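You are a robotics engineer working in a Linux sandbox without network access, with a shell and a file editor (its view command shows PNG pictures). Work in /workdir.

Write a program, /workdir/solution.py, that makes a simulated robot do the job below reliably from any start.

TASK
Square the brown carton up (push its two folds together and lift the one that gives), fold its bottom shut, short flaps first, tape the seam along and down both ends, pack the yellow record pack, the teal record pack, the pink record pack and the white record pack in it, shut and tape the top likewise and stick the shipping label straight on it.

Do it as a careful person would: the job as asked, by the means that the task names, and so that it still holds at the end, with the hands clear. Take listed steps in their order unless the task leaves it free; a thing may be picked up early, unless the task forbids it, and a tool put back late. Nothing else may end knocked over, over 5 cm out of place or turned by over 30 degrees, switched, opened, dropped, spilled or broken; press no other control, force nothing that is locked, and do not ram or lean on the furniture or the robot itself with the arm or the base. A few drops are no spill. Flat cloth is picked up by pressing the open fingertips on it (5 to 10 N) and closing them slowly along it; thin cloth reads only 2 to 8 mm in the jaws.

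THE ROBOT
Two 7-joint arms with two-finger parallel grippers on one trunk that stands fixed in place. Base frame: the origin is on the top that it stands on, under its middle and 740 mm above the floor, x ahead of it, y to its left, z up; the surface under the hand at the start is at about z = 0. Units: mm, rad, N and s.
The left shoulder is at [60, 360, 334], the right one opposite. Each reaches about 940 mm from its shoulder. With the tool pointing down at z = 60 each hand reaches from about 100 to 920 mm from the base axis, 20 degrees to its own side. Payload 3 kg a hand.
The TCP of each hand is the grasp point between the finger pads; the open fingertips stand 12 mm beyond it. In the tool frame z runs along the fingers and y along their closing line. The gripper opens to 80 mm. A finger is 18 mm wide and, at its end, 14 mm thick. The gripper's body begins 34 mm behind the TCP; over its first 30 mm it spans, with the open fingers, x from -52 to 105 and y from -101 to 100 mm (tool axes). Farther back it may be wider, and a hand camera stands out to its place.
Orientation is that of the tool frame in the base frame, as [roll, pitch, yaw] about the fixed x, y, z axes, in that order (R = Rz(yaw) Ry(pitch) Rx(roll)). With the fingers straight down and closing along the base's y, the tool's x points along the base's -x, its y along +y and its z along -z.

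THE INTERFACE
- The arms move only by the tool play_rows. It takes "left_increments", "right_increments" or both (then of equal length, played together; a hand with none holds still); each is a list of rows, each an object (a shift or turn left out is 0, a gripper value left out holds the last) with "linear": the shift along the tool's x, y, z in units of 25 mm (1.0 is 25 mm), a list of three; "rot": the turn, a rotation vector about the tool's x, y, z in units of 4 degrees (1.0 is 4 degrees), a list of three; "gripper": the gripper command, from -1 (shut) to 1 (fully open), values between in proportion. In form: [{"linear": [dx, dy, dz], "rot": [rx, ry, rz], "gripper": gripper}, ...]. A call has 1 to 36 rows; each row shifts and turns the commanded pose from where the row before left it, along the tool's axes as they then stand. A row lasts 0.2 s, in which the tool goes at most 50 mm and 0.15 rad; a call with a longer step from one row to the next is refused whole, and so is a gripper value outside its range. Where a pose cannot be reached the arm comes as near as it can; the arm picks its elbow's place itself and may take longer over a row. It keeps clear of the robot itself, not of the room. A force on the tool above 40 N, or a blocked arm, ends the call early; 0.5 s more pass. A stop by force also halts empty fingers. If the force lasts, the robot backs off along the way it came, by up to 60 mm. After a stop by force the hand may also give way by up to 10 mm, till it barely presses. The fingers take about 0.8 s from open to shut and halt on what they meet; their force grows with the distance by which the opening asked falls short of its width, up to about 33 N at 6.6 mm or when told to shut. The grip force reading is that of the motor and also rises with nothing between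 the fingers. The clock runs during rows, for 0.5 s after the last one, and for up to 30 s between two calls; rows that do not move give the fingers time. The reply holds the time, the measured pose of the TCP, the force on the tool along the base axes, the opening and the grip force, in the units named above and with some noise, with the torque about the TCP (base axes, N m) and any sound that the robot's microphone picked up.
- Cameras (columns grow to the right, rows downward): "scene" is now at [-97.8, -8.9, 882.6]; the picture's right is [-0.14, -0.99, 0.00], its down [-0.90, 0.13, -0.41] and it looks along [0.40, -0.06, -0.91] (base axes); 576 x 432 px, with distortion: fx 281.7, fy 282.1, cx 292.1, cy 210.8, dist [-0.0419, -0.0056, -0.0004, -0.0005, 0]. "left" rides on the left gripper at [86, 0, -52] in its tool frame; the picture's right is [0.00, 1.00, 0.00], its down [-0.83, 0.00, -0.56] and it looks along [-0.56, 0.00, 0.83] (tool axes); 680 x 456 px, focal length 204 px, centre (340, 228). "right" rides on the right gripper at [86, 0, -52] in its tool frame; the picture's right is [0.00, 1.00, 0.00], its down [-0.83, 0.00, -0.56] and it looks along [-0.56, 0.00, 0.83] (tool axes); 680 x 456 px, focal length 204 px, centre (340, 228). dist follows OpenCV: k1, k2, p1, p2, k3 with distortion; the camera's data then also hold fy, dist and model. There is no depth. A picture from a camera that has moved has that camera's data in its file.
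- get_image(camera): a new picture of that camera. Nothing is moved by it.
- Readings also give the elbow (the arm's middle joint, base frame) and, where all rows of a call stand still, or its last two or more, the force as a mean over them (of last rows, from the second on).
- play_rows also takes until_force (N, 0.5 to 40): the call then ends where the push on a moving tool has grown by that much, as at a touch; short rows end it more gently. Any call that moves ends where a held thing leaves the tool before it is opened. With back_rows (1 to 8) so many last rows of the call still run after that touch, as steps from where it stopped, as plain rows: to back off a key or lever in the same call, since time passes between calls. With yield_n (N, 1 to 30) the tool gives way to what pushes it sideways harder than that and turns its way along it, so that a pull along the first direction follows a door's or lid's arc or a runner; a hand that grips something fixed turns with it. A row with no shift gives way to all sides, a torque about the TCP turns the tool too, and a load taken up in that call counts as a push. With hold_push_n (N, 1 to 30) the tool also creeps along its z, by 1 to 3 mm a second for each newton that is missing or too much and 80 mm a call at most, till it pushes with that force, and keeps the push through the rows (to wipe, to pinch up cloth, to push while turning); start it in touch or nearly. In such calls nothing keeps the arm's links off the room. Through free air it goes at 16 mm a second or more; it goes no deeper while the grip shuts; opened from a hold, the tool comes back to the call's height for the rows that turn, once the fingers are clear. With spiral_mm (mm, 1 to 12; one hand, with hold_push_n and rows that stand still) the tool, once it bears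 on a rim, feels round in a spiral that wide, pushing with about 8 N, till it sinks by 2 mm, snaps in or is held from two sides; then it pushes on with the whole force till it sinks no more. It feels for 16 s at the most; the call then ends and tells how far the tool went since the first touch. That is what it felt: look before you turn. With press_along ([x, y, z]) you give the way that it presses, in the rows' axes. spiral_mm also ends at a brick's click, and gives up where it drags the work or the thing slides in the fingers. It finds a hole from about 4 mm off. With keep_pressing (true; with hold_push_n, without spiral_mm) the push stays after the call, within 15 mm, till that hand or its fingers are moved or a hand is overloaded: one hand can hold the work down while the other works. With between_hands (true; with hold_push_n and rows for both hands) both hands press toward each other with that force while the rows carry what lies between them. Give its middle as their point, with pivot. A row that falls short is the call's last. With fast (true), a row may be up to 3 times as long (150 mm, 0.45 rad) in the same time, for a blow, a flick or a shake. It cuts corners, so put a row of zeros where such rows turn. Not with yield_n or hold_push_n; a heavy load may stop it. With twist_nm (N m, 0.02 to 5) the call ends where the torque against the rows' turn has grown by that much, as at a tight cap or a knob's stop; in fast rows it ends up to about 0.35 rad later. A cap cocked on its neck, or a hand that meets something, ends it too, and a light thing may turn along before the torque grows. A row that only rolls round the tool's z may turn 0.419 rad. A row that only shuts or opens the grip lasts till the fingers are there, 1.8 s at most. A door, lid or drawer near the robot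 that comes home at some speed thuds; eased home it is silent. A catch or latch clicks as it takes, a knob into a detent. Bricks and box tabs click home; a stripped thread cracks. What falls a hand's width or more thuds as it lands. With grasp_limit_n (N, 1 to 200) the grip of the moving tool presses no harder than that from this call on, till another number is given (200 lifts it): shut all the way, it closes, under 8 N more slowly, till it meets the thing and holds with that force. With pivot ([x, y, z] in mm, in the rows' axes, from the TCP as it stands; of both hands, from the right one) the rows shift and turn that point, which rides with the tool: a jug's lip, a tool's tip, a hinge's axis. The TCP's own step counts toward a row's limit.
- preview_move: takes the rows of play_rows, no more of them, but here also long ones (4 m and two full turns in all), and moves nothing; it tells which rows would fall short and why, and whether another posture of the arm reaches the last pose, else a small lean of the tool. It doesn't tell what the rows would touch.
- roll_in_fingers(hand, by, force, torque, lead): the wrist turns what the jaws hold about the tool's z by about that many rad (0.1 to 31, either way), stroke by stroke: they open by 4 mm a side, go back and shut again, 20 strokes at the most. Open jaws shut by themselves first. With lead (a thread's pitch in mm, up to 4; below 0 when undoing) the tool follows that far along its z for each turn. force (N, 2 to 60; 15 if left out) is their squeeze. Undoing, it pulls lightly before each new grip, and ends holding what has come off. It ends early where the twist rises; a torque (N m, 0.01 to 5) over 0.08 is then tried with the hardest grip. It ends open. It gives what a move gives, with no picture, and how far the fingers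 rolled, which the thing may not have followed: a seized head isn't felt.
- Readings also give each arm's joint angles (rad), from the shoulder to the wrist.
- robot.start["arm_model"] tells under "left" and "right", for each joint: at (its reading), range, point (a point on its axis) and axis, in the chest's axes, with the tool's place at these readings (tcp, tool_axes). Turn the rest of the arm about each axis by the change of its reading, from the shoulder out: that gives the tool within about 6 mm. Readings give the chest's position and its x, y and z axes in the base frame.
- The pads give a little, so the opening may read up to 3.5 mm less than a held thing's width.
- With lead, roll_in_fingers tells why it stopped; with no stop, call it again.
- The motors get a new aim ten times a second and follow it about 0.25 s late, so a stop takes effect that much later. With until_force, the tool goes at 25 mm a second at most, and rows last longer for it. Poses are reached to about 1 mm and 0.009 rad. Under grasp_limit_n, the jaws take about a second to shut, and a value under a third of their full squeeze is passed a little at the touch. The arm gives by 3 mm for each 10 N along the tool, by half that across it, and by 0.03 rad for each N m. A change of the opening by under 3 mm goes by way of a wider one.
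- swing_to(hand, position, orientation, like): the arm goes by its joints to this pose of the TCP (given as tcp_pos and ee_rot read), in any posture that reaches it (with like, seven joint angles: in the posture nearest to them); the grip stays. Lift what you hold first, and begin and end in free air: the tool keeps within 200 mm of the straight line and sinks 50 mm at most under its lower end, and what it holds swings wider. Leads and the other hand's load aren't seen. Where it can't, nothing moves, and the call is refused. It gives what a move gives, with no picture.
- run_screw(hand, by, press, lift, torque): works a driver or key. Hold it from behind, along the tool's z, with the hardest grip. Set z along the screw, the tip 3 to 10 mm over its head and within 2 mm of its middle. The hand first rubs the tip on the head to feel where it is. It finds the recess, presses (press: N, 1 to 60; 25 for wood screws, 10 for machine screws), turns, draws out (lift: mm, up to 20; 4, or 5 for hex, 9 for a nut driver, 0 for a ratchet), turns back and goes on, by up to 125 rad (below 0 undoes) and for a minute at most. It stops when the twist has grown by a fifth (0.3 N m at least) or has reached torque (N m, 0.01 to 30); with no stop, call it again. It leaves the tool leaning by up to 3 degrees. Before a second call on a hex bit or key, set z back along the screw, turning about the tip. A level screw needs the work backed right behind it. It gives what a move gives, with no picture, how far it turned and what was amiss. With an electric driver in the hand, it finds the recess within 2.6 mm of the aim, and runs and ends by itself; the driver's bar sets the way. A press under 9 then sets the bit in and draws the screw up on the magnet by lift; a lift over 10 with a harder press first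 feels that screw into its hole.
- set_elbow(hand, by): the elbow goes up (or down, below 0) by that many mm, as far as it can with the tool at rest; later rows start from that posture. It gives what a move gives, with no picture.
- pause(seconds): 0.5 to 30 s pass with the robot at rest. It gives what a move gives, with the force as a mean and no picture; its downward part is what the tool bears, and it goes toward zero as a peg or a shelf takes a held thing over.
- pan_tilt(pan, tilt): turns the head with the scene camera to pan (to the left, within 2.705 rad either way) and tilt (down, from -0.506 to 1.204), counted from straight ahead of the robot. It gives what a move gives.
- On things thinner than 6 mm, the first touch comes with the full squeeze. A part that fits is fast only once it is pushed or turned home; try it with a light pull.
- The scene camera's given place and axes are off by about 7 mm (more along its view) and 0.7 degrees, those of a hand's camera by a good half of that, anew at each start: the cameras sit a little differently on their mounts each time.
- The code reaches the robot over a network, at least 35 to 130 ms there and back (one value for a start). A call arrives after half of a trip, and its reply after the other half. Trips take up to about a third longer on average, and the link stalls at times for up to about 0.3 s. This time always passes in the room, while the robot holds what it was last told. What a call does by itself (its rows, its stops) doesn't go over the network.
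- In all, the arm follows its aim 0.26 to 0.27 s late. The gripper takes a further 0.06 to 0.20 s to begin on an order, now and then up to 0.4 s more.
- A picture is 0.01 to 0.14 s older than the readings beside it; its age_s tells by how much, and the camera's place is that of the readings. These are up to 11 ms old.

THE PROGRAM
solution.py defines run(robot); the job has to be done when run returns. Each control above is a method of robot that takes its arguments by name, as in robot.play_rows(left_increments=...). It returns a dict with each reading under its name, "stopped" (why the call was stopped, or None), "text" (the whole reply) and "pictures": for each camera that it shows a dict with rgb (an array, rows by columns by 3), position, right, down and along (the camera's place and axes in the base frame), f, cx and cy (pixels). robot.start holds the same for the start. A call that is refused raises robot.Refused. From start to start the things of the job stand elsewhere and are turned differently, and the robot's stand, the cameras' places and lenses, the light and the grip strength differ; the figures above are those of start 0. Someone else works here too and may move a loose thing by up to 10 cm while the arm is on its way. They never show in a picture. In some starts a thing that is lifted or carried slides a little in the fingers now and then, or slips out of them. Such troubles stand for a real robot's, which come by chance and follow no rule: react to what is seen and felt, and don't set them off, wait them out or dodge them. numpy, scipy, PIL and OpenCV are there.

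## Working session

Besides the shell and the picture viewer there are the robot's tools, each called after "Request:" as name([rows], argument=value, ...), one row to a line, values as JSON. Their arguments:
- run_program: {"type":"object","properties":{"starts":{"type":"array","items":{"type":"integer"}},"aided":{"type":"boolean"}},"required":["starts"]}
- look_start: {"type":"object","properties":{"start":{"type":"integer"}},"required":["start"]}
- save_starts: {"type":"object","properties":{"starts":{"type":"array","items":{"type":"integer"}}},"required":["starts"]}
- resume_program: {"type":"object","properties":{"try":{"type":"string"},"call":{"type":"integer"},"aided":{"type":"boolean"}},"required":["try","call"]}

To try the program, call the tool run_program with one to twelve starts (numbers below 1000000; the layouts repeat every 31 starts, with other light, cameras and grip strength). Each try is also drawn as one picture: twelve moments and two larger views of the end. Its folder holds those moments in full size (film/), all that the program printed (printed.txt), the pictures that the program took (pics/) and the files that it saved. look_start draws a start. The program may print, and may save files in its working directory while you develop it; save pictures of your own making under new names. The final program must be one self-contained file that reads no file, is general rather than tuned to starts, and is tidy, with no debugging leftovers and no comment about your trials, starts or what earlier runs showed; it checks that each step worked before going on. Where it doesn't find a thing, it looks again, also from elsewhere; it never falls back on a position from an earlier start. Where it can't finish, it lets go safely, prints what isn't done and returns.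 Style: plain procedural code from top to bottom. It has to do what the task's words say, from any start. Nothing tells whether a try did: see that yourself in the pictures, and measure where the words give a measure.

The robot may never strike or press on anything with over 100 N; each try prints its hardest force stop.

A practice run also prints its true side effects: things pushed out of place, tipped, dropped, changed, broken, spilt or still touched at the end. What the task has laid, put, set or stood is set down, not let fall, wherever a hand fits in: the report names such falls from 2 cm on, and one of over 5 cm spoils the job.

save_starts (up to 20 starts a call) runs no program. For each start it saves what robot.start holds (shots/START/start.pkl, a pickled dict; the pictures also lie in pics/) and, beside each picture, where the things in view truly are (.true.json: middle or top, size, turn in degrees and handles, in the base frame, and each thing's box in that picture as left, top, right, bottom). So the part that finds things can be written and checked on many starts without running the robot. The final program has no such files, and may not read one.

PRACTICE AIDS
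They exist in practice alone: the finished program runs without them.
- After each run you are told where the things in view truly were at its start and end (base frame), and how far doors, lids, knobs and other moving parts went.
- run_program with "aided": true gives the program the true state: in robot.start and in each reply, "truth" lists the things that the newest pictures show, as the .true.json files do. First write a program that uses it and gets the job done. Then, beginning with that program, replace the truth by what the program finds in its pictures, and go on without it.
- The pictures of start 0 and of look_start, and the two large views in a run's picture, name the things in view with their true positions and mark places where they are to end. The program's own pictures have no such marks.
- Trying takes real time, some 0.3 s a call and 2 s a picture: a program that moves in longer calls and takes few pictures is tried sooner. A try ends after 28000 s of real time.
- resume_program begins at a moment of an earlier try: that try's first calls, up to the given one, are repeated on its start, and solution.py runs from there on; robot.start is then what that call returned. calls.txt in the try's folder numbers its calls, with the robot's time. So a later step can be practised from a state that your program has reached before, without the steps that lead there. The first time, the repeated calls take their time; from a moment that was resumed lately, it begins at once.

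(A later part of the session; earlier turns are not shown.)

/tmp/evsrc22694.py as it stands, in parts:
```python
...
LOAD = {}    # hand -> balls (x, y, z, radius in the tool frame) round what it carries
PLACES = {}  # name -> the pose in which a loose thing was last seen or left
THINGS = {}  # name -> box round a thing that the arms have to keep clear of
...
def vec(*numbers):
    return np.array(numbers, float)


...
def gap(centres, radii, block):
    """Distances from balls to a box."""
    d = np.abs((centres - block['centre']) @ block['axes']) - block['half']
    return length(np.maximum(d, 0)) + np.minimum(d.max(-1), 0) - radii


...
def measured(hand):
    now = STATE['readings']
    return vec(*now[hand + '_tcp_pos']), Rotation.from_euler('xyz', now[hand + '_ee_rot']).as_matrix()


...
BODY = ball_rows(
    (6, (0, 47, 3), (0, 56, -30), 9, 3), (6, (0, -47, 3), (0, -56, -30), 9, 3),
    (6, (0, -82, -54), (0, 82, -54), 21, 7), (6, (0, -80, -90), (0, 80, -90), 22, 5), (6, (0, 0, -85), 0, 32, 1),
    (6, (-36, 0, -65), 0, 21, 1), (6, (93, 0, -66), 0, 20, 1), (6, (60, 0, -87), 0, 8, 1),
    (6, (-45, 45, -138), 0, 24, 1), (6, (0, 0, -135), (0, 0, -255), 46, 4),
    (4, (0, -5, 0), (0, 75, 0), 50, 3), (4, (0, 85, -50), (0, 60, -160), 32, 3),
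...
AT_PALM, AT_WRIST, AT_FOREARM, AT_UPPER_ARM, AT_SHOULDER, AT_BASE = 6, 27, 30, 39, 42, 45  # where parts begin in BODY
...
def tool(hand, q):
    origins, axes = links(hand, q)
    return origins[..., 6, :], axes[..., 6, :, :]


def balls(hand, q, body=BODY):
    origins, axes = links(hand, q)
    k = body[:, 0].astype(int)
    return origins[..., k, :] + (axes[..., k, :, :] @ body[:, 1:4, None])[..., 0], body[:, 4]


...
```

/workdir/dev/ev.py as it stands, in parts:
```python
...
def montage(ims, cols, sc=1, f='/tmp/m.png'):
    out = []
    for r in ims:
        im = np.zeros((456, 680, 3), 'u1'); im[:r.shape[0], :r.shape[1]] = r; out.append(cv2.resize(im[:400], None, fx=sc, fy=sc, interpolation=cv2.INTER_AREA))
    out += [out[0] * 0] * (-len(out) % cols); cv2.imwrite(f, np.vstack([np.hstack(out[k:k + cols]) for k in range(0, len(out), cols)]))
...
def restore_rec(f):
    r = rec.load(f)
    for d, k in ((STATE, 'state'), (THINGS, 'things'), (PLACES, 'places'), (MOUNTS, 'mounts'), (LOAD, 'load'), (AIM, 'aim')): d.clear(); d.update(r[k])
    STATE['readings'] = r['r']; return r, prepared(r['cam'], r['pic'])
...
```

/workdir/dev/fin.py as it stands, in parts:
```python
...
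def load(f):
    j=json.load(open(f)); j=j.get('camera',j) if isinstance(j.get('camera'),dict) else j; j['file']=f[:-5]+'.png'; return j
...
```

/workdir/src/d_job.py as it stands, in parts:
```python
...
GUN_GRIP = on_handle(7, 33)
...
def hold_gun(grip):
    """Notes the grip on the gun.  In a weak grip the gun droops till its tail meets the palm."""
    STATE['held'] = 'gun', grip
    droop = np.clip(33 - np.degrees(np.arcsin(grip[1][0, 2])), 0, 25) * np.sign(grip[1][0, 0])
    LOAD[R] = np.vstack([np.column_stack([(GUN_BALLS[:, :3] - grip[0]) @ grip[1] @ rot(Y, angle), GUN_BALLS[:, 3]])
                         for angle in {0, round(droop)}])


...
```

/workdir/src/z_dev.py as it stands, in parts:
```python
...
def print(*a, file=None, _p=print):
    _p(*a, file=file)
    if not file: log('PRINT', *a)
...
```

Request:
run_program(starts=[314,321,330,401,402,403,404,405,406,407,408,409], aided=true)

```text
start 314: the program ran to its end; ended at 1259 s after 629 calls; force stops 0; side effects: none; picture: runs/100_start314/film.png
truly, at the start (base frame, mm): brown carton middle [199.0, -103.0, 2.0], turned -81.0 degrees; yellow record pack middle [137.0, 183.0, 92.0], turned -95.0 degrees; brown carton inside top [103.0, -119.0, 94.0], turned -81.0 degrees; teal record pack middle [203.0, 141.0, 92.0], turned -96.0 degrees; pink record pack middle [292.0, 175.0, 92.0], turned -77.0 degrees; white record pack middle [425.0, 173.0, 92.0], turned -72.0 degrees; shipping label middle [279.0, -447.0, 75.0], turned -104.0 degrees; leaflet middle [546.0, -234.0, 133.0], turned -92.0 degrees; brown carton back top flap middle [375.0, -256.0, 12.0], turned to 0.0 degrees (shut 90.0, open 0.0)
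truly, at the end (base frame, mm): brown carton middle [405.0, 59.0, 105.0], turned -88.0 degrees; shipping label middle [362.0, 56.0, 210.0], turned 2.0 degrees; guide pillar middle [129.0, -1100.0, 53.0], turned 90.0 degrees; guide pillar middle [129.0, -1160.0, 53.0], turned 90.0 degrees; red tape gun middle [214.0, -627.0, 29.0], turned 12.0 degrees; centre pin middle [129.0, -1220.0, 42.0], turned 90.0 degrees; setting board middle [104.0, -1200.0, 17.0], turned -90.0 degrees
truly, parts that move: brown carton back top flap turns from 90 (shut) to 0 (open) degrees: 0 at the start, -129 to 90.1 on the way, 89.6 at the end; brown carton back wall turns from 90 (shut) to 0 (open) degrees: 178 at the start, 46.6 to 178 on the way, 90.3 at the end; brown carton left top flap turns from 90 (shut) to 0 (open) degrees: 0 at the start, 0 to 90.2 on the way, 89.7 at the end; brown carton front top flap turns from 90 (shut) to 0 (open) degrees: 0 at the start, -128.4 to 90.3 on the way, 90 at the end; brown carton left wall turns from 90 (shut) to 0 (open) degrees: 2 at the start, 2 to 133.4 on the way, 89.7 at the end; brown carton back bottom flap turns from 90 (shut) to 0 (open) degrees: 0 at the start, 0 to 90.3 on the way, 89.9 at the end; brown carton left bottom flap turns from 90 (shut) to 0 (open) degrees: 0 at the start, 0 to 93.9 on the way, 89.7 at the end; brown carton front bottom flap turns from 90 (shut) to 0 (open) degrees: 0 at the start, 0 to 90.2 on the way, 89.9 at the end

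start 321: the program ran to its end; ended at 1287 s after 655 calls; force stops 0; side effects: none; picture: runs/100_start321/film.png
truly, at the start (base frame, mm): yellow record pack middle [151.0, 152.0, 92.0], turned -97.0 degrees; brown carton inside top [108.0, -155.0, 94.0], turned -85.0 degrees; teal record pack middle [233.0, 106.0, 92.0], turned -87.0 degrees; pink record pack middle [306.0, 82.0, 92.0], turned -102.0 degrees; white record pack middle [431.0, 109.0, 92.0], turned -98.0 degrees; shipping label middle [271.0, -494.0, 75.0], turned -98.0 degrees; leaflet middle [531.0, -242.0, 133.0], turned -88.0 degrees; label feeder middle [297.0, -498.0, 38.0], turned -98.0 degrees; brown carton back top flap middle [370.0, -310.0, 12.0], turned to 0.0 degrees (shut 90.0, open 0.0); brown carton left top flap middle [348.0, -116.0, 9.0], turned to 0.0 degrees (shut 90.0, open 0.0); brown carton front top flap middle [353.0, -131.0, 2.0], turned to 0.0 degrees (shut 90.0, open 0.0)
truly, at the end (base frame, mm): brown carton middle [404.0, 59.0, 105.0], turned -88.0 degrees; shipping label middle [360.0, 58.0, 210.0], turned 1.0 degrees; guide pillar middle [129.0, -1150.0, 53.0], turned 90.0 degrees; red tape gun middle [175.0, -669.0, 29.0], turned 0.0 degrees; guide pillar middle [129.0, -1210.0, 53.0], turned 90.0 degrees
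truly, parts that move: brown carton back top flap turns from 90 (shut) to 0 (open) degrees: 0 at the start, -128.2 to 90.2 on the way, 89.6 at the end; brown carton left top flap turns from 90 (shut) to 0 (open) degrees: 0 at the start, 0 to 91 on the way, 89.7 at the end; brown carton front top flap turns from 90 (shut) to 0 (open) degrees: 0 at the start, -128.7 to 90.3 on the way, 89.9 at the end; brown carton left wall turns from 90 (shut) to 0 (open) degrees: 2 at the start, 2 to 133.7 on the way, 89.8 at the end; brown carton back wall turns from 90 (shut) to 0 (open) degrees: 178 at the start, 46.3 to 178 on the way, 90.2 at the end; brown carton left bottom flap turns from 90 (shut) to 0 (open) degrees: 0 at the start, 0 to 93.6 on the way, 89.7 at the end; brown carton front bottom flap turns from 90 (shut) to 0 (open) degrees: 0 at the start, 0 to 90.3 on the way, 90 at the end; brown carton back bottom flap turns from 90 (shut) to 0 (open) degrees: 0 at the start, 0 to 90.2 on the way, 90 at the end

start 330: the program ran to its end; ended at 1275 s after 624 calls; force stops 1, the hardest at 40 N; side effects: none; picture: runs/100_start330/film.png
truly, at the start (base frame, mm): yellow record pack middle [84.0, 123.0, 92.0], turned -96.0 degrees; brown carton inside top [115.0, -111.0, 94.0], turned -91.0 degrees; teal record pack middle [211.0, 142.0, 92.0], turned -85.0 degrees; pink record pack middle [305.0, 129.0, 92.0], turned -101.0 degrees; white record pack middle [408.0, 189.0, 92.0], turned -109.0 degrees; shipping label middle [412.0, -483.0, 75.0], turned -109.0 degrees; leaflet middle [533.0, -168.0, 133.0], turned -88.0 degrees; brown carton back top flap middle [359.0, -293.0, 12.0], turned to 0.0 degrees (shut 90.0, open 0.0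); label feeder middle [437.0, -491.0, 38.0], turned -109.0 degrees; brown carton left top flap middle [357.0, -98.0, 9.0], turned to 0.0 degrees (shut 90.0, open 0.0); brown carton front top flap middle [361.0, -113.0, 2.0], turned to 0.0 degrees (shut 90.0, open 0.0)
truly, at the end (base frame, mm): brown carton middle [406.0, 57.0, 105.0], turned -89.0 degrees; shipping label middle [362.0, 59.0, 210.0], turned 2.0 degrees; guide pillar middle [129.0, -1100.0, 53.0], turned 90.0 degrees; guide pillar middle [129.0, -1160.0, 53.0], turned 90.0 degrees; centre pin middle [129.0, -1220.0, 42.0], turned 90.0 degrees; setting board middle [104.0, -1200.0, 17.0], turned -90.0 degrees
truly, parts that move: brown carton back top flap turns from 90 (shut) to 0 (open) degrees: 0 at the start, -128.7 to 90.3 on the way, 89.7 at the end; brown carton left top flap turns from 90 (shut) to 0 (open) degrees: 0 at the start, 0 to 90.3 on the way, 89.7 at the end; brown carton front top flap turns from 90 (shut) to 0 (open) degrees: 0 at the start, -128.9 to 90.3 on the way, 90 at the end; brown carton left wall turns from 90 (shut) to 0 (open) degrees: 2 at the start, 2 to 134.1 on the way, 89.7 at the end; brown carton back wall turns from 90 (shut) to 0 (open) degrees: 178 at the start, 45.9 to 178 on the way, 90.3 at the end; brown carton left bottom flap turns from 90 (shut) to 0 (open) degrees: 0 at the start, 0 to 93.7 on the way, 89.7 at the end; brown carton front bottom flap turns from 90 (shut) to 0 (open) degrees: 0 at the start, 0 to 90 on the way, 89.9 at the end; brown carton back bottom flap turns from 90 (shut) to 0 (open) degrees: 0 at the start, 0 to 90 on the way, 89.9 at the end

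start 401: the program ran to its end; ended at 1275 s after 627 calls; force stops 0; side effects: none; picture: runs/100_start401/film.png
truly, at the start (base frame, mm): yellow record pack middle [139.0, 155.0, 92.0], turned -88.0 degrees; brown carton inside top [117.0, -90.0, 94.0], turned -90.0 degrees; teal record pack middle [219.0, 159.0, 92.0], turned -91.0 degrees; pink record pack middle [299.0, 155.0, 92.0], turned -90.0 degrees; white record pack middle [379.0, 159.0, 92.0], turned -92.0 degrees; shipping label middle [324.0, -470.0, 75.0], turned -90.0 degrees; leaflet middle [540.0, -180.0, 133.0], turned -90.0 degrees; brown carton back top flap middle [363.0, -270.0, 12.0], turned to 0.0 degrees (shut 90.0, open 0.0); label feeder middle [350.0, -470.0, 38.0], turned -90.0 degrees; brown carton front top flap middle [363.0, -90.0, 2.0], turned to 0.0 degrees (shut 90.0, open 0.0); brown carton left top flap middle [359.0, -75.0, 9.0], turned to 0.0 degrees (shut 90.0, open 0.0)
truly, at the end (base frame, mm): brown carton middle [412.0, 64.0, 105.0], turned -87.0 degrees; shipping label middle [369.0, 64.0, 210.0], turned 3.0 degrees; guide pillar middle [129.0, -1100.0, 53.0], turned 90.0 degrees; guide pillar middle [129.0, -1160.0, 53.0], turned 90.0 degrees; red tape gun middle [159.0, -598.0, 29.0], turned -2.0 degrees; centre pin middle [129.0, -1220.0, 42.0], turned 90.0 degrees; setting board middle [104.0, -1200.0, 17.0], turned -90.0 degrees
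truly, parts that move: brown carton back top flap turns from 90 (shut) to 0 (open) degrees: 0 at the start, -127.8 to 90.2 on the way, 89.5 at the end; brown carton front top flap turns from 90 (shut) to 0 (open) degrees: 0 at the start, -128.1 to 90.3 on the way, 89.9 at the end; brown carton left top flap turns from 90 (shut) to 0 (open) degrees: 0 at the start, 0 to 90.1 on the way, 89.7 at the end; brown carton back wall turns from 90 (shut) to 0 (open) degrees: 178 at the start, 46.5 to 178 on the way, 90.2 at the end; brown carton left wall turns from 90 (shut) to 0 (open) degrees: 2 at the start, 2 to 133.5 on the way, 89.8 at the end; brown carton left bottom flap turns from 90 (shut) to 0 (open) degrees: 0 at the start, 0 to 92.8 on the way, 89.7 at the end; brown carton back bottom flap turns from 90 (shut) to 0 (open) degrees: 0 at the start, -0.7 to 90.1 on the way, 89.9 at the end; brown carton front bottom flap turns from 90 (shut) to 0 (open) degrees: 0 at the start, -1 to 90.1 on the way, 90 at the end

start 402: the program ran to its end; ended at 1242 s after 627 calls; force stops 1, the hardest at 49 N; side effects: none; picture: runs/100_start402/film.png
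truly, at the start (base frame, mm): yellow record pack middle [139.0, 155.0, 92.0], turned -88.0 degrees; brown carton inside top [117.0, -90.0, 94.0], turned -90.0 degrees; teal record pack middle [219.0, 159.0, 92.0], turned -91.0 degrees; pink record pack middle [299.0, 155.0, 92.0], turned -90.0 degrees; white record pack middle [379.0, 159.0, 92.0], turned -92.0 degrees; shipping label middle [324.0, -470.0, 75.0], turned -90.0 degrees; leaflet middle [540.0, -180.0, 133.0], turned -90.0 degrees; brown carton back top flap middle [363.0, -270.0, 12.0], turned to 0.0 degrees (shut 90.0, open 0.0); brown carton left top flap middle [359.0, -75.0, 9.0], turned to 0.0 degrees (shut 90.0, open 0.0); brown carton front top flap middle [363.0, -90.0, 2.0], turned to 0.0 degrees (shut 90.0, open 0.0)
truly, at the end (base frame, mm): brown carton middle [414.0, 66.0, 105.0], turned -88.0 degrees; shipping label middle [370.0, 65.0, 210.0], turned 1.0 degrees; guide pillar middle [129.0, -1100.0, 53.0], turned 90.0 degrees; guide pillar middle [129.0, -1160.0, 53.0], turned 90.0 degrees; red tape gun middle [154.0, -601.0, 29.0], turned -2.0 degrees; centre pin middle [129.0, -1220.0, 42.0], turned 90.0 degrees; setting board middle [104.0, -1200.0, 17.0], turned -90.0 degrees
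truly, parts that move: brown carton back top flap turns from 90 (shut) to 0 (open) degrees: 0 at the start, -127.5 to 90.3 on the way, 89.6 at the end; brown carton left top flap turns from 90 (shut) to 0 (open) degrees: 0 at the start, 0 to 90.7 on the way, 89.7 at the end; brown carton front top flap turns from 90 (shut) to 0 (open) degrees: 0 at the start, -130.2 to 90.3 on the way, 90 at the end; brown carton back wall turns from 90 (shut) to 0 (open) degrees: 178 at the start, 46.5 to 178 on the way, 90.2 at the end; brown carton left wall turns from 90 (shut) to 0 (open) degrees: 2 at the start, 2 to 133.5 on the way, 89.8 at the end; brown carton left bottom flap turns from 90 (shut) to 0 (open) degrees: 0 at the start, 0 to 93 on the way, 89.7 at the end; brown carton back bottom flap turns from 90 (shut) to 0 (open) degrees: 0 at the start, -1.1 to 90 on the way, 89.9 at the end; brown carton front bottom flap turns from 90 (shut) to 0 (open) degrees: 0 at the start, -1.4 to 90.1 on the way, 90 at the end

start 403: the program ran to its end; ended at 1302 s after 639 calls; force stops 0; side effects: none; picture: runs/100_start403/film.png
truly, at the start (base frame, mm): yellow record pack middle [127.0, 137.0, 92.0], turned -82.0 degrees; brown carton inside top [111.0, -103.0, 94.0], turned -96.0 degrees; teal record pack middle [216.0, 191.0, 92.0], turned -76.0 degrees; pink record pack middle [288.0, 166.0, 92.0], turned -88.0 degrees; white record pack middle [364.0, 191.0, 92.0], turned -76.0 degrees; shipping label middle [386.0, -483.0, 75.0], turned -113.0 degrees; leaflet middle [526.0, -152.0, 133.0], turned -89.0 degrees; brown carton left top flap middle [353.0, -111.0, 9.0], turned to 0.0 degrees (shut 90.0, open 0.0); brown carton front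 top flap middle [355.0, -126.0, 2.0], turned to 0.0 degrees (shut 90.0, open 0.0); brown carton back top flap middle [338.0, -305.0, 12.0], turned to 0.0 degrees (shut 90.0, open 0.0); brown carton left wall middle [209.0, -97.0, 9.0], turned to 2.0 degrees (shut 90.0, open 0.0); brown carton back wall middle [190.0, -291.0, 12.0], turned to 178.0 degrees (shut 90.0, open 0.0); label feeder middle [410.0, -493.0, 38.0], turned -113.0 degrees
truly, at the end (base frame, mm): brown carton middle [410.0, 66.0, 105.0], turned -87.0 degrees; shipping label middle [369.0, 66.0, 210.0], turned 4.0 degrees; guide pillar middle [129.0, -1100.0, 53.0], turned 90.0 degrees; guide pillar middle [129.0, -1160.0, 53.0], turned 90.0 degrees; centre pin middle [129.0, -1220.0, 42.0], turned 90.0 degrees; setting board middle [104.0, -1200.0, 17.0], turned -90.0 degrees; red tape gun middle [155.0, -581.0, 29.0], turned 10.0 degrees
truly, parts that move: brown carton left top flap turns from 90 (shut) to 0 (open) degrees: 0 at the start, 0 to 90.2 on the way, 89.7 at the end; brown carton front top flap turns from 90 (shut) to 0 (open) degrees: 0 at the start, -129.5 to 90.3 on the way, 90 at the end; brown carton back top flap turns from 90 (shut) to 0 (open) degrees: 0 at the start, -128 to 90.3 on the way, 89.7 at the end; brown carton left wall turns from 90 (shut) to 0 (open) degrees: 2 at the start, 2 to 134.1 on the way, 89.8 at the end; brown carton back wall turns from 90 (shut) to 0 (open) degrees: 178 at the start, 45.9 to 178 on the way, 90.2 at the end; brown carton left bottom flap turns from 90 (shut) to 0 (open) degrees: 0 at the start, 0 to 92.1 on the way, 89.7 at the end; brown carton front bottom flap turns from 90 (shut) to 0 (open) degrees: 0 at the start, 0 to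 90.1 on the way, 89.9 at the end; brown carton back bottom flap turns from 90 (shut) to 0 (open) degrees: 0 at the start, 0 to 90.1 on the way, 89.9 at the end

start 404: the program ran to its end; ended at 1493 s after 740 calls; force stops 0; side effects: none; picture: runs/100_start404/film.png
truly, at the start (base frame, mm): yellow record pack middle [120.0, 104.0, 92.0], turned -96.0 degrees; brown carton inside top [91.0, -180.0, 94.0], turned -77.0 degrees; teal record pack middle [202.0, 82.0, 92.0], turned -103.0 degrees; pink record pack middle [310.0, 154.0, 92.0], turned -82.0 degrees; white record pack middle [430.0, 108.0, 92.0], turned -99.0 degrees; shipping label middle [374.0, -548.0, 75.0], turned -119.0 degrees; leaflet middle [538.0, -239.0, 133.0], turned -87.0 degrees; brown carton back top flap middle [372.0, -297.0, 12.0], turned to 0.0 degrees (shut 90.0, open 0.0); label feeder middle [397.0, -561.0, 38.0], turned -119.0 degrees; brown carton back wall middle [228.0, -332.0, 12.0], turned to 178.0 degrees (shut 90.0, open 0.0); brown carton front top flap middle [330.0, -122.0, 2.0], turned to 0.0 degrees (shut 90.0, open 0.0); brown carton left top flap middle [323.0, -108.0, 9.0], turned to 0.0 degrees (shut 90.0, open 0.0)
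truly, at the end (base frame, mm): brown carton middle [399.0, 51.0, 105.0], turned -91.0 degrees; yellow record pack middle [211.0, -894.0, 16.0], turned -54.0 degrees; teal record pack middle [396.0, -802.0, 92.0], turned 90.0 degrees; pink record pack middle [458.0, -802.0, 92.0], turned -90.0 degrees; white record pack middle [517.0, -800.0, 92.0], turned 90.0 degrees; shipping label middle [375.0, -548.0, 75.0], turned -119.0 degrees; guide pillar middle [129.0, -1150.0, 53.0], turned 90.0 degrees; red tape gun middle [165.0, -660.0, 29.0], turned 22.0 degrees; guide pillar middle [129.0, -1210.0, 53.0], turned 90.0 degrees
truly, parts that move: brown carton back top flap turns from 90 (shut) to 0 (open) degrees: 0 at the start, -128.4 to 2.4 on the way, -72.3 at the end; brown carton back wall turns from 90 (shut) to 0 (open) degrees: 178 at the start, 45.8 to 178 on the way, 90.7 at the end; brown carton front top flap turns from 90 (shut) to 0 (open) degrees: 0 at the start, -129.1 to 2.1 on the way, -72.6 at the end; brown carton left top flap turns from 90 (shut) to 0 (open) degrees: 0 at the start, 0 to 0.3 on the way, 0.2 at the end; brown carton left wall turns from 90 (shut) to 0 (open) degrees: 2 at the start, 2 to 134.2 on the way, 89.3 at the end; brown carton left bottom flap turns from 90 (shut) to 0 (open) degrees: 0 at the start, 0 to 93.7 on the way, 89.7 at the end; brown carton front bottom flap turns from 90 (shut) to 0 (open) degrees: 0 at the start, -1.5 to 90 on the way, 89.9 at the end; brown carton back bottom flap turns from 90 (shut) to 0 (open) degrees: 0 at the start, -1.5 to 90 on the way, 89.7 at the end
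Trouble in shutting and taping the bottom: it slipped out of the fingers
Trouble in shutting and taping the bottom: it slipped out of the fingers
Trouble in shutting and taping the bottom: it slipped out of the fingers
Trouble in shutting and taping the bottom: it slipped out of the fingers
Trouble in packing the yellow pack: the yellow is nowhere to be seen
Trouble in packing the yellow pack: the yellow is nowhere to be seen
Trouble in packing the yellow pack: the yellow is nowhere to be seen
Trouble in packing the yellow pack: the yellow is nowhere to be seen
Trouble in packing the yellow pack: the yellow is nowhere to be seen
Trouble in packing the yellow pack: the yellow is nowhere to be seen
Trouble in packing the yellow pack: the yellow is nowhere to be seen
Trouble in packing the yellow pack: the yellow is nowhere to be seen
Not done: packing the yellow pack; checking it; packing the teal pack; checking it; packing the pink pack; checking it; packing the white pack; checking it; shutting and taping the top; laying the tape gun aside; taking the label; laying it on the carton; wiping it down; putting the tape gun back; drawing the hands back

start 405: the program ran to its end; ended at 1229 s after 633 calls; force stops 0; side effects: none; picture: runs/100_start405/film.png
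truly, at the start (base frame, mm): yellow record pack middle [118.0, 156.0, 92.0], turned -60.0 degrees; brown carton inside top [80.0, -106.0, 94.0], turned -82.0 degrees; teal record pack middle [240.0, 177.0, 92.0], turned -84.0 degrees; pink record pack middle [308.0, 175.0, 92.0], turned -94.0 degrees; white record pack middle [413.0, 176.0, 92.0], turned -111.0 degrees; shipping label middle [289.0, -445.0, 75.0], turned -95.0 degrees; leaflet middle [532.0, -158.0, 133.0], turned -95.0 degrees; brown carton back top flap middle [349.0, -249.0, 12.0], turned to 0.0 degrees (shut 90.0, open 0.0); label feeder middle [315.0, -447.0, 38.0], turned -95.0 degrees
truly, at the end (base frame, mm): brown carton middle [413.0, 75.0, 105.0], turned -84.0 degrees; shipping label middle [371.0, 73.0, 210.0], turned 5.0 degrees; guide pillar middle [129.0, -1100.0, 53.0], turned 90.0 degrees; guide pillar middle [129.0, -1160.0, 53.0], turned 90.0 degrees; centre pin middle [129.0, -1220.0, 42.0], turned 90.0 degrees; setting board middle [104.0, -1200.0, 17.0], turned -90.0 degrees; red tape gun middle [222.0, -618.0, 29.0], turned 6.0 degrees
truly, parts that move: brown carton back top flap turns from 90 (shut) to 0 (open) degrees: 0 at the start, -127.5 to 90.3 on the way, 89.6 at the end; brown carton back wall turns from 90 (shut) to 0 (open) degrees: 178 at the start, 46.7 to 178 on the way, 90.2 at the end; brown carton left top flap turns from 90 (shut) to 0 (open) degrees: 0 at the start, 0 to 90.8 on the way, 89.7 at the end; brown carton front top flap turns from 90 (shut) to 0 (open) degrees: 0 at the start, -128.9 to 90.3 on the way, 90 at the end; brown carton left wall turns from 90 (shut) to 0 (open) degrees: 2 at the start, 2 to 133.3 on the way, 89.8 at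 the end; brown carton back bottom flap turns from 90 (shut) to 0 (open) degrees: 0 at the start, -1.5 to 90.1 on the way, 89.9 at the end; brown carton left bottom flap turns from 90 (shut) to 0 (open) degrees: 0 at the start, 0 to 92.6 on the way, 89.7 at the end; brown carton right wall turns from 90 (shut) to 0 (open) degrees: 2 at the start, 2 to 133.3 on the way, 89.8 at the end

start 406: the program ran to its end; ended at 1283 s after 646 calls; force stops 0; side effects: none; picture: runs/100_start406/film.png
truly, at the start (base frame, mm): yellow record pack middle [125.0, 129.0, 92.0], turned -67.0 degrees; brown carton inside top [128.0, -148.0, 94.0], turned -85.0 degrees; teal record pack middle [227.0, 121.0, 92.0], turned -100.0 degrees; pink record pack middle [308.0, 91.0, 92.0], turned -91.0 degrees; white record pack middle [403.0, 140.0, 92.0], turned -98.0 degrees; shipping label middle [295.0, -516.0, 75.0], turned -84.0 degrees; leaflet middle [543.0, -209.0, 133.0], turned -88.0 degrees; brown carton back top flap middle [389.0, -305.0, 12.0], turned to 0.0 degrees (shut 90.0, open 0.0); label feeder middle [321.0, -514.0, 38.0], turned -84.0 degrees
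truly, at the end (base frame, mm): brown carton middle [409.0, 64.0, 105.0], turned -88.0 degrees; shipping label middle [365.0, 60.0, 210.0], turned 1.0 degrees; guide pillar middle [129.0, -1150.0, 53.0], turned 90.0 degrees; red tape gun middle [197.0, -687.0, 29.0], turned 13.0 degrees; guide pillar middle [129.0, -1210.0, 53.0], turned 90.0 degrees
truly, parts that move: brown carton back top flap turns from 90 (shut) to 0 (open) degrees: 0 at the start, -128.1 to 90.3 on the way, 89.7 at the end; brown carton back wall turns from 90 (shut) to 0 (open) degrees: 178 at the start, 46.2 to 178 on the way, 90.2 at the end; brown carton front top flap turns from 90 (shut) to 0 (open) degrees: 0 at the start, -129.8 to 90.3 on the way, 90 at the end; brown carton left top flap turns from 90 (shut) to 0 (open) degrees: 0 at the start, 0 to 90.2 on the way, 89.7 at the end; brown carton left wall turns from 90 (shut) to 0 (open) degrees: 2 at the start, 2 to 133.8 on the way, 89.8 at the end; brown carton left bottom flap turns from 90 (shut) to 0 (open) degrees: 0 at the start, 0 to 92.8 on the way, 89.7 at the end; brown carton front bottom flap turns from 90 (shut) to 0 (open) degrees: 0 at the start, 0 to 90 on the way, 90 at the end; brown carton back bottom flap turns from 90 (shut) to 0 (open) degrees: 0 at the start, 0 to 90.1 on the way, 90 at the end

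start 407: the program ran to its end; ended at 1265 s after 636 calls; force stops 0; side effects: none; picture: runs/100_start407/film.png
truly, at the start (base frame, mm): yellow record pack middle [137.0, 183.0, 92.0], turned -95.0 degrees; brown carton inside top [103.0, -119.0, 94.0], turned -81.0 degrees; teal record pack middle [203.0, 141.0, 92.0], turned -96.0 degrees; pink record pack middle [292.0, 175.0, 92.0], turned -77.0 degrees; white record pack middle [425.0, 173.0, 92.0], turned -72.0 degrees; shipping label middle [279.0, -447.0, 75.0], turned -104.0 degrees; leaflet middle [546.0, -234.0, 133.0], turned -92.0 degrees; brown carton back top flap middle [375.0, -256.0, 12.0], turned to 0.0 degrees (shut 90.0, open 0.0); label feeder middle [304.0, -453.0, 38.0], turned -104.0 degrees
truly, at the end (base frame, mm): brown carton middle [409.0, 66.0, 105.0], turned -86.0 degrees; shipping label middle [365.0, 63.0, 210.0], turned 2.0 degrees; guide pillar middle [129.0, -1100.0, 53.0], turned 90.0 degrees; guide pillar middle [129.0, -1160.0, 53.0], turned 90.0 degrees; red tape gun middle [217.0, -628.0, 29.0], turned 12.0 degrees; centre pin middle [129.0, -1220.0, 42.0], turned 90.0 degrees; setting board middle [104.0, -1200.0, 17.0], turned -90.0 degrees
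truly, parts that move: brown carton back top flap turns from 90 (shut) to 0 (open) degrees: 0 at the start, -130 to 90.3 on the way, 89.7 at the end; brown carton back wall turns from 90 (shut) to 0 (open) degrees: 178 at the start, 46.5 to 178 on the way, 90.2 at the end; brown carton left top flap turns from 90 (shut) to 0 (open) degrees: 0 at the start, 0 to 90.3 on the way, 89.7 at the end; brown carton front top flap turns from 90 (shut) to 0 (open) degrees: 0 at the start, -128.1 to 90.3 on the way, 90 at the end; brown carton left wall turns from 90 (shut) to 0 (open) degrees: 2 at the start, 2 to 133.5 on the way, 89.8 at the end; brown carton back bottom flap turns from 90 (shut) to 0 (open) degrees: 0 at the start, 0 to 90 on the way, 89.9 at the end; brown carton left bottom flap turns from 90 (shut) to 0 (open) degrees: 0 at the start, 0 to 93.9 on the way, 89.7 at the end; brown carton front bottom flap turns from 90 (shut) to 0 (open) degrees: 0 at the start, 0 to 90 on the way, 90 at the end

start 408: the program ran to its end; ended at 1314 s after 645 calls; force stops 0; side effects: none; picture: runs/100_start408/film.png
truly, at the start (base frame, mm): brown carton middle [248.0, -72.0, 2.0], turned -92.0 degrees; yellow record pack middle [101.0, 152.0, 92.0], turned -84.0 degrees; brown carton inside top [151.0, -68.0, 94.0], turned -92.0 degrees; teal record pack middle [188.0, 161.0, 92.0], turned -96.0 degrees; pink record pack middle [303.0, 173.0, 92.0], turned -78.0 degrees; white record pack middle [400.0, 132.0, 92.0], turned -96.0 degrees; shipping label middle [262.0, -451.0, 75.0], turned -102.0 degrees; leaflet middle [543.0, -208.0, 133.0], turned -92.0 degrees; brown carton back top flap middle [390.0, -257.0, 12.0], turned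 to 0.0 degrees (shut 90.0, open 0.0); brown carton front top flap middle [397.0, -77.0, 2.0], turned to 0.0 degrees (shut 90.0, open 0.0); brown carton left top flap middle [394.0, -62.0, 9.0], turned to 0.0 degrees (shut 90.0, open 0.0)
truly, at the end (base frame, mm): brown carton middle [412.0, 69.0, 105.0], turned -87.0 degrees; shipping label middle [368.0, 66.0, 210.0], turned 4.0 degrees; guide pillar middle [129.0, -1100.0, 53.0], turned 90.0 degrees; guide pillar middle [129.0, -1160.0, 53.0], turned 90.0 degrees; red tape gun middle [163.0, -617.0, 29.0], turned -7.0 degrees; centre pin middle [129.0, -1220.0, 42.0], turned 90.0 degrees; setting board middle [104.0, -1200.0, 17.0], turned -90.0 degrees
truly, parts that move: brown carton back top flap turns from 90 (shut) to 0 (open) degrees: 0 at the start, -129.1 to 90.2 on the way, 89.5 at the end; brown carton front top flap turns from 90 (shut) to 0 (open) degrees: 0 at the start, -128.1 to 90.3 on the way, 90 at the end; brown carton left top flap turns from 90 (shut) to 0 (open) degrees: 0 at the start, 0 to 90.8 on the way, 89.7 at the end; brown carton back wall turns from 90 (shut) to 0 (open) degrees: 178 at the start, 46.2 to 178 on the way, 90.2 at the end; brown carton left wall turns from 90 (shut) to 0 (open) degrees: 2 at the start, 2 to 133.8 on the way, 89.8 at the end; brown carton back bottom flap turns from 90 (shut) to 0 (open) degrees: 0 at the start, -1.5 to 90 on the way, 89.9 at the end; brown carton left bottom flap turns from 90 (shut) to 0 (open) degrees: 0 at the start, 0 to 93.6 on the way, 89.7 at the end; brown carton right wall turns from 90 (shut) to 0 (open) degrees: 2 at the start, 2 to 133.8 on the way, 89.8 at the end

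start 409: the program ran to its end; ended at 1343 s after 676 calls; force stops 0; side effects: none; picture: runs/100_start409/film.png
truly, at the start (base frame, mm): yellow record pack middle [145.0, 133.0, 92.0], turned -105.0 degrees; brown carton inside top [137.0, -134.0, 94.0], turned -85.0 degrees; teal record pack middle [223.0, 159.0, 92.0], turned -92.0 degrees; pink record pack middle [312.0, 145.0, 92.0], turned -79.0 degrees; white record pack middle [398.0, 167.0, 92.0], turned -86.0 degrees; shipping label middle [395.0, -479.0, 75.0], turned -91.0 degrees; leaflet middle [538.0, -122.0, 133.0], turned -89.0 degrees; brown carton back top flap middle [398.0, -291.0, 12.0], turned to -0.0 degrees (shut 90.0, open 0.0); label feeder middle [421.0, -480.0, 38.0], turned -91.0 degrees; brown carton front top flap middle [382.0, -112.0, 2.0], turned to 0.0 degrees (shut 90.0, open 0.0); brown carton left top flap middle [377.0, -98.0, 9.0], turned to 0.0 degrees (shut 90.0, open 0.0); brown carton back wall middle [250.0, -305.0, 12.0], turned to 178.0 degrees (shut 90.0, open 0.0)
truly, at the end (base frame, mm): brown carton middle [410.0, 65.0, 105.0], turned -87.0 degrees; shipping label middle [369.0, 63.0, 210.0], turned 2.0 degrees; guide pillar middle [129.0, -1100.0, 53.0], turned 90.0 degrees; guide pillar middle [129.0, -1160.0, 53.0], turned 90.0 degrees; red tape gun middle [145.0, -587.0, 29.0], turned -18.0 degrees; centre pin middle [129.0, -1220.0, 42.0], turned 90.0 degrees; setting board middle [104.0, -1200.0, 17.0], turned -90.0 degrees
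truly, parts that move: brown carton back top flap turns from 90 (shut) to 0 (open) degrees: -0 at the start, -127.9 to 90.3 on the way, 89.6 at the end; brown carton front top flap turns from 90 (shut) to 0 (open) degrees: 0 at the start, -129.6 to 90.3 on the way, 90 at the end; brown carton left top flap turns from 90 (shut) to 0 (open) degrees: 0 at the start, 0 to 90.8 on the way, 89.7 at the end; brown carton back wall turns from 90 (shut) to 0 (open) degrees: 178 at the start, 46 to 178 on the way, 90.2 at the end; brown carton left wall turns from 90 (shut) to 0 (open) degrees: 2 at the start, 2 to 134 on the way, 89.8 at the end; brown carton back bottom flap turns from 90 (shut) to 0 (open) degrees: 0 at the start, 0 to 90 on the way, 89.9 at the end; brown carton left bottom flap turns from 90 (shut) to 0 (open) degrees: 0 at the start, 0 to 94.1 on the way, 89.7 at the end; brown carton front bottom flap turns from 90 (shut) to 0 (open) degrees: 0 at the start, 0 to 90 on the way, 89.9 at the end
Trouble in shutting and taping the top: it slipped out of the fingers
```

```bash
cd /workdir/runs; grep -c "check_pack r(" 100_*/log.txt | tr '\n' ' '; grep -h "STOP" 100_*/log.txt | cut -c1-220; echo; grep -n "PRINT\|YELLOW" 100_start404/log.txt | cut -c1-200 | head -20
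```

```text
100_start314/log.txt:0 100_start321/log.txt:0 100_start330/log.txt:0 100_start401/log.txt:0 100_start402/log.txt:0 100_start403/log.txt:0 100_start404/log.txt:0 100_start405/log.txt:0 100_start406/log.txt:0 100_start407/log.txt:0 100_start408/log.txt:3 100_start409/log.txt:0 #21 55 attempt/put_gun_handy/lay_gun/fetch_gun/take_gun/grasp r(136,-524,33) F(0,0,3) w22 RED(180,-510,40 y-4) STOP stopped in row 1 (right hand): the force on the tool passed its limit at 40 N (the readings are from aft
#435 882 attempt/shut.fold_near l(248,66,280) F(-5,0,2) w80 bT=26 STOP stopped in row 13 (left hand): the force on the tool passed its limit at 49 N (the readings are from after the 
#227 445 attempt/tape  STOP stopped (right hand): the held thing left the tool; the commanded pose is now the measured one {'MISSED': [0.5, 0.3, -0.3, 0.1, 0.1, -0.2, 0.6]}
#280 556 attempt/tape  STOP stopped (right hand): the held thing left the tool; the commanded pose is now the measured one 
#322 677 attempt/put_gun_handy/lay_gun/fetch_gun r(139,-744,66) F(0,0,0) w0  STOP stopped in row 2 (right hand): the held thing left the tool; the commanded pose is now the measured one 
#445 935 attempt/put_gun_handy/lay_gun/hop  STOP stopped (right hand): the held thing left the tool; the commanded pose is now the measured one {'MISSED': [-0.5, -0.2, 0.5, -0.1, -0.1, -0.0, -0.5]}
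#464 936 attempt/tape/take_gun r(127,-686,134) F(1,-1,0) w0  STOP stopped in row 5 (right hand): the held thing left the tool; the commanded pose is now the measured one 

82:#101 196 attempt/park.yellow/stand_pack r(333,-801,243) F(-1,0,0) w44 YELLOW(334,-800,92 y-90)  
159:PRINT Trouble in shutting and taping the bottom: it slipped out of the fingers
206:PRINT Trouble in shutting and taping the bottom: it slipped out of the fingers
272:PRINT Trouble in shutting and taping the bottom: it slipped out of the fingers
376:#444 934 attempt/put_gun_handy/lay_gun/hop YELLOW(336,-799,92 y-92)  
378:PRINT Trouble in shutting and taping the bottom: it slipped out of the fingers
417:#484 1024 attempt/put_gun_handy/lay_gun/hop YELLOW(211,-894,16 y-54)  
447:PRINT Trouble in packing the yellow pack: the yellow is nowhere to be seen
458:PRINT Trouble in packing the yellow pack: the yellow is nowhere to be seen
469:PRINT Trouble in packing the yellow pack: the yellow is nowhere to be seen
480:PRINT Trouble in packing the yellow pack: the yellow is nowhere to be seen
491:PRINT Trouble in packing the yellow pack: the yellow is nowhere to be seen
502:PRINT Trouble in packing the yellow pack: the yellow is nowhere to be seen
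513:PRINT Trouble in packing the yellow pack: the yellow is nowhere to be seen
524:PRINT Trouble in packing the yellow pack: the yellow is nowhere to be seen
526:PRINT Not done: packing the yellow pack; checking it; packing the teal pack; checking it; packing the pink pack; checking it; packing the white pack; checking it; shutting and taping the top; layi
```

View /workdir/runs/100_start404/film.png

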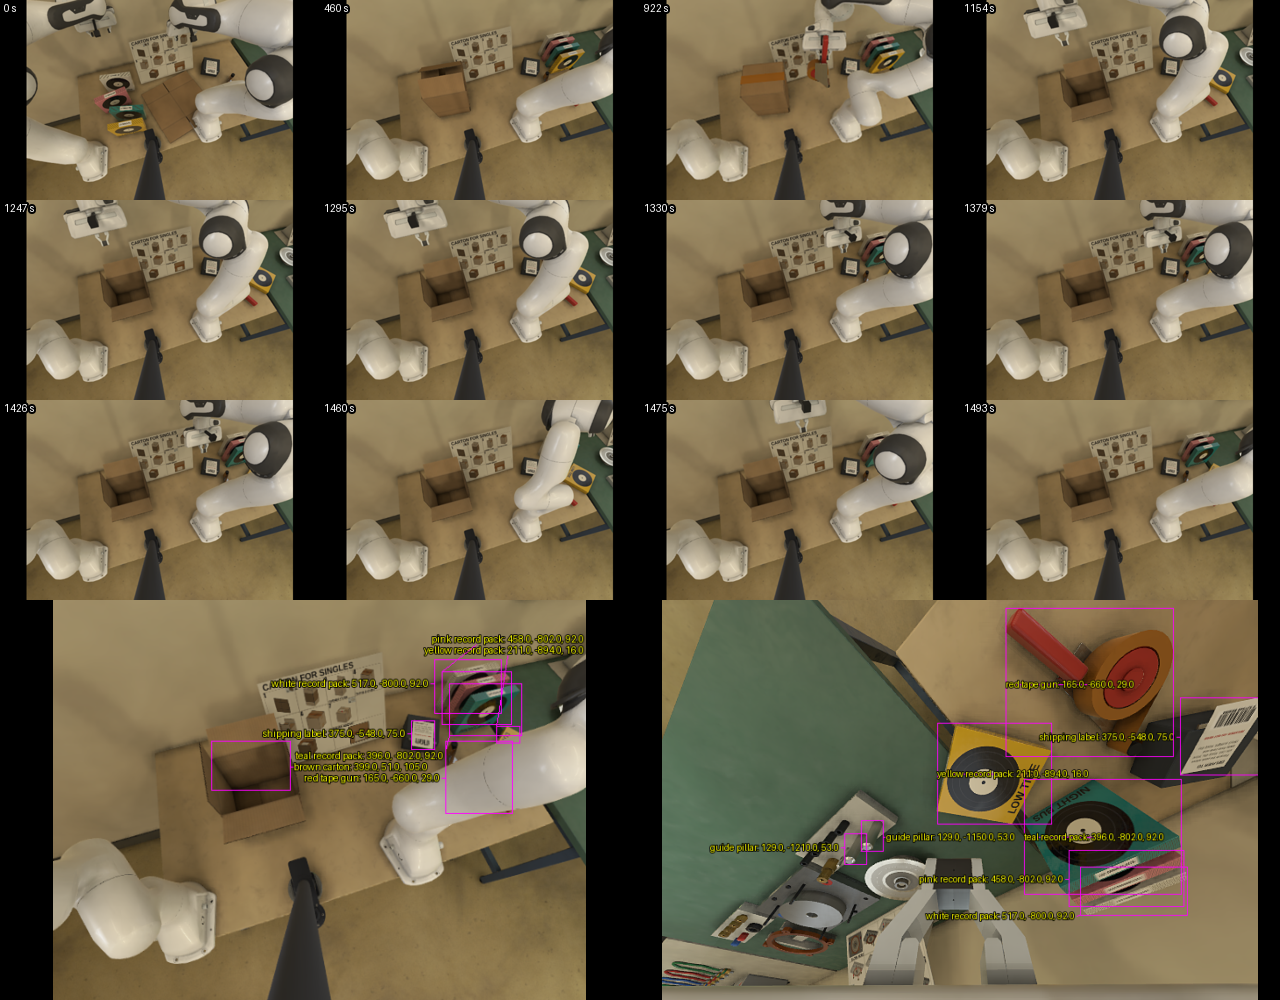

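```bash
cd /workdir/runs; sed -n '372,420p' 100_start404/log.txt | grep -v "see#.*gun.*sh[0-9] \|see#.*gun.*sh1[0-9] " | cut -c1-220; echo; grep -B7 -A9 "check_pack r(" 100_start408/log.txt | cut -c1-200; ls 100_start404/pics | grep png | awk -F_ '$1>=470 && $1<=520' | tr '\n' ' '; ls 100_start404/rec_4[4-9]* | xargs -n1 basename | tr '\n' ' '
```

```text
#435 909 attempt/tape l(245,127,383) F(1,0,0) w80   
  COST 0.59 attempt/put_gun_handy/lay_gun/hop
  REFUSED attempt/put_gun_handy/lay_gun/hop it found no way there; nothing moved
#440 926 attempt/put_gun_handy/lay_gun/hop r(273,-484,283) F(0,0,-5) w22   
#444 934 attempt/put_gun_handy/lay_gun/hop YELLOW(336,-799,92 y-92)  
#445 935 attempt/put_gun_handy/lay_gun/hop  STOP stopped (right hand): the held thing left the tool; the commanded pose is now the measured one {'MISSED': [-0.5, -0.2, 0.5, -0.1, -0.1, -0.0, -0.5]}
PRINT Trouble in shutting and taping the bottom: it slipped out of the fingers
#446 937 attempt/retreat r(147,-724,253) F(0,0,1) w0   
#447 939 attempt/retreat l(130,952,376) F(1,0,0) w80   
    share#452 orange 1.00
    see#453 carton [317.  52.] -101 sh32 [ 2.  1. -0.  0. 90. 90. 90.]
    see#460 gun [ 279. -709.] 82 sh39 [   9. -112.   82.    0.    0.   -1.]
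    see#460 gun [ 280. -709.] 82 sh38 [  -3. -146.   82.   -0.    0.   -2.]
    see#460 gun [ 279. -709.] 82 sh38 [   3. -129.   82.   -0.    0.   -2.]
    see#460 gun [ 279. -708.] 82 sh38 [   9. -111.   82.   -0.    1.   -2.]
    see#460 gun [ 280. -708.] 82 sh39 [   9. -114.   82.   -1.    1.   -3.]
#461 984 attempt/taped/hop RED(275,-620,29 y82)  
#463 987 attempt/taped l(346,200,354) F(0,0,0) w80   
#466 993 attempt/taped r(287,-95,353) F(0,0,0) w80   
    see#469 carton [316.  51.] -101 sh38 [-1. -1. -0. -0. 90. 89. 90.]
#477 1015 attempt/put_gun_handy/lay_gun/fetch_gun/take_gun r(286,-663,87) F(0,0,0) w46   
    see#478 gun [ 274. -620.] 82 sh41 [-1. -1. -0.]
#479 1016 attempt/put_gun_handy/lay_gun/fetch_gun/take_gun r(285,-664,66) F(1,0,0) w46   
#480 1017 attempt/put_gun_handy/lay_gun/fetch_gun/take_gun/settle r(284,-664,67) F(-1,-1,0) w46   
#481 1018 attempt/put_gun_handy/lay_gun/fetch_gun/take_gun r(286,-665,32) F(0,0,0) w46   
#482 1020 attempt/put_gun_handy/lay_gun/fetch_gun/take_gun/grasp r(286,-664,32) F(0,0,0) w22   
#483 1021 attempt/put_gun_handy/lay_gun/fetch_gun/take_gun r(284,-665,130) F(-3,1,-4) w22   
#484 1024 attempt/put_gun_handy/lay_gun/hop YELLOW(211,-894,16 y-54)  
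#487 1028 attempt/put_gun_handy/lay_gun r(133,-684,56) F(0,0,-4) w22   

#364 753 attempt/stow.yellow/stow.yellow r(356,62,340) F(0,0,0) w38   
#365 look box(310,51,8 y-90)
    see#366 carton [311.  50.] -90 sh31 [  2.   0.  -0.  -1.  -0. -73. -71.]
    share#366 yellow 0.25
    share#366 yellow 0.60
    share#366 yellow 0.00
    share#366 yellow 0.63
#367 756 attempt/check_pack r(316,59,330) F(-1,0,0) w0   
#368 762 attempt/check_pack r(316,60,190) F(0,0,0) w0   
#369 764 attempt/check_pack r(318,61,330) F(-1,0,0) w0   
    see#371 carton [311.  50.] -90 sh33 [ -0.  -0.  -0.  -0.  -0. -72. -71.]
    share#371 yellow 0.52
    share#371 yellow 0.63
    share#371 yellow 0.65
    share#371 yellow 0.34
    see#375 teal [ 400. -752.] 90 sh64 [ 0. -1.  0.]
#376 775 attempt/stow.teal/stow.teal/take_pack r(400,-748,218) F(1,0,-1) w48   
    see#377 teal [ 400. -752.] 90 sh65 [-1.  0. -0.]
#378 777 attempt/stow.teal/stow.teal/take_pack r(399,-745,178) F(0,0,0) w48   
492_scene.png 493_scene.png 495_right.png 497_right.png 499_right.png 500_scene.png 507_left.png 508_right.png 509_scene.png 518_right.png rec_452.pkl rec_453.pkl rec_455.pkl rec_457.pkl rec_459.pkl rec_460.pkl rec_467.pkl rec_468.pkl rec_469.pkl rec_478.pkl rec_486.pkl rec_491.pkl rec_498.pkl rec_499.pkl 
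```

```bash
cd /workdir/dev && cat > _t.py <<'E'
from ev import *
run='/workdir/runs/100_start404/'
r,view=restore_rec(run+'rec_478.pkl')
print({k:v['centre'].round() for k,v in THINGS.items()}, PLACES['gun'][0], measured(R)[0], measured(R)[1].round(2).tolist())
p,Q=measured(R)
for z in (32,66,100,130):
    c=vec(285,-664,z)+BODY[:AT_FOREARM,1:4]@Q.T; g=gap(c,BODY[:AT_FOREARM,4],THINGS['yellow']); print(z,g.min().round(1),BODY[g.argmin()])
S=[eval(l) for l in open(run+'swings.txt')]
grip=((vec(285,-664,32)-PLACES['gun'][0])@PLACES['gun'][1],PLACES['gun'][1].T@Q); print(grip[0],grip[1].round(2).tolist())
for s in S:
    if 905<s[5]<936 or 1019<s[5]<1028:
        hold_gun(GUN_GRIP if s[5]<1000 else grip)
        q=np.linspace(s[2],s[3],12); load=np.insert(LOAD[R],0,6,axis=1); c,rr=balls(R,q,load); c2,r2=balls(R,q)
        if s[1]==R: print(s[0][-20:],round(s[5]),tool(R,q[0])[0].round(),tool(R,q[-1])[0].round(),'\n  load',gap(c,rr,THINGS['yellow']).min(1).round(),'\n  arm ',gap(c2,r2,THINGS['yellow']).min(1).round(), s[-1] and (np.array(s[-1])-s[3]).round(1))
montage([view['rgb'][...,::-1]]+[rec.load(run+'rec_%d.pkl'%n)['pic']['rgb'][...,::-1] for n in (459,486,491)],2)
E
OMP_NUM_THREADS=1 python3 _t.py
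```

```text
{'wall': array([ 697., -231.,  300.]), 'leaflet': array([ 517., -242.,  135.]), 'feeder': array([ 396., -561.,   37.]), 'white': array([ 516., -800.,   92.]), 'pink': array([ 457., -801.,   92.]), 'teal': array([ 395., -802.,   92.]), 'yellow': array([ 333., -800.,   92.]), 'gun': array([ 275., -619.,   30.])} [ 274.9 -619.    29.9] [ 286.  -662.9   86.7] [[-0.14, -0.99, -0.02], [-0.96, 0.14, -0.26], [0.26, -0.02, -0.97]]
32 0.7 [ 4.  0. -5.  0. 50.]
66 0.7 [ 4.  0. -5.  0. 50.]
100 0.7 [ 4.  0. -5.  0. 50.]
130 0.7 [ 4.  0. -5.  0. 50.]
[-43.1 -16.3   2.1] [[-0.96, 0.0, -0.26], [0.0, 1.0, -0.0], [0.26, -0.0, -0.96]]
un_handy/lay_gun/hop 921 [ 272. -222.  454.] [ 286. -254.  378.] 
  load [523. 524. 525. 522. 514. 503. 486. 470. 454. 437. 421. 405.] 
  arm  [300. 310. 321. 331. 341. 351. 352. 352. 351. 351. 351. 351.] [ 0.1  0.1 -0.   0.  -0.  -0.   0.1]
un_handy/lay_gun/hop 922 [ 286. -254.  378.] [ 273. -484.  283.] 
  load [405. 374. 344. 313. 282. 254. 228. 206. 190. 182. 179. 162.] 
  arm  [353. 354. 354. 333. 303. 272. 242. 214. 188. 165. 149. 141.] None
un_handy/lay_gun/hop 926 [ 273. -484.  283.] [ 274. -495.  291.] 
  load [162. 162. 161. 161. 160. 158. 157. 155. 154. 152. 150. 149.] 
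  arm  [140. 139. 138. 138. 138. 138. 140. 142. 144. 148. 152. 156.] [ 0.1  0.  -0.1  0.  -0.   0.   0. ]
un_handy/lay_gun/hop 929 [ 274. -495.  291.] [ 273. -537.  306.] 
  load [149. 148. 146. 144. 141. 139. 137. 134. 132. 129. 127. 124.] 
  arm  [155. 154. 153. 152. 152. 151. 148. 144. 141. 138. 136. 133.] [ 0.  0. -0.  0. -0. -0.  0.]
un_handy/lay_gun/hop 930 [ 273. -537.  306.] [ 238. -673.  279.] 
  load [123. 122. 118. 115. 112. 109. 107. 106. 105. 103.  96.  94.] 
  arm  [133. 118. 103.  89.  76.  67.  62.  63.  70.  80.  91.  97.] [-0.1 -0.   0.1  0.  -0.  -0.  -0. ]
un_handy/lay_gun/hop 932 [ 238. -673.  278.] [ 174. -700.  198.] 
  load [ 94.  85.  74.  65.  59.  59.  64.  74.  87. 101. 113. 118.] 
  arm  [ 96.  98. 101. 105. 106. 107. 108. 104. 102. 102. 105. 109.] [-0. -0.  0. -0. -0. -0.  0.]
un_handy/lay_gun/hop 934 [ 174. -700.  197.] [ 150. -677.  177.] 
  load [118. 118. 118. 118. 118. 118. 118. 118. 117. 117. 115. 111.] 
  arm  [109. 108. 107. 107. 108. 109. 111. 113. 116. 118. 121. 124.] [-0.5 -0.2  0.5 -0.1 -0.1 -0.  -0.5]
un_handy/lay_gun/hop 1023 [ 283. -665.  130.] [  71. -704.   97.] 
  load [19. 42. 66. 70. 76. 84. 88. 83. 78. 72. 70. 74.] 
  arm  [ 27.   4. -14.  -9.  14.  36.  59.  83. 108. 134. 160. 186.] [-0. -0.  0.  0. -0.  0.  0.]
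un_handy/lay_gun/hop 1025 [  70. -705.   97.] [ 127. -687.  131.] 
  load [75. 69. 64. 60. 56. 53. 51. 48. 46. 44. 42. 39.] 
  arm  [186. 178. 170. 163. 156. 150. 144. 138. 133. 128. 124. 121.] [ 0. -0. -0. -0.  0.  0. -0.]
```

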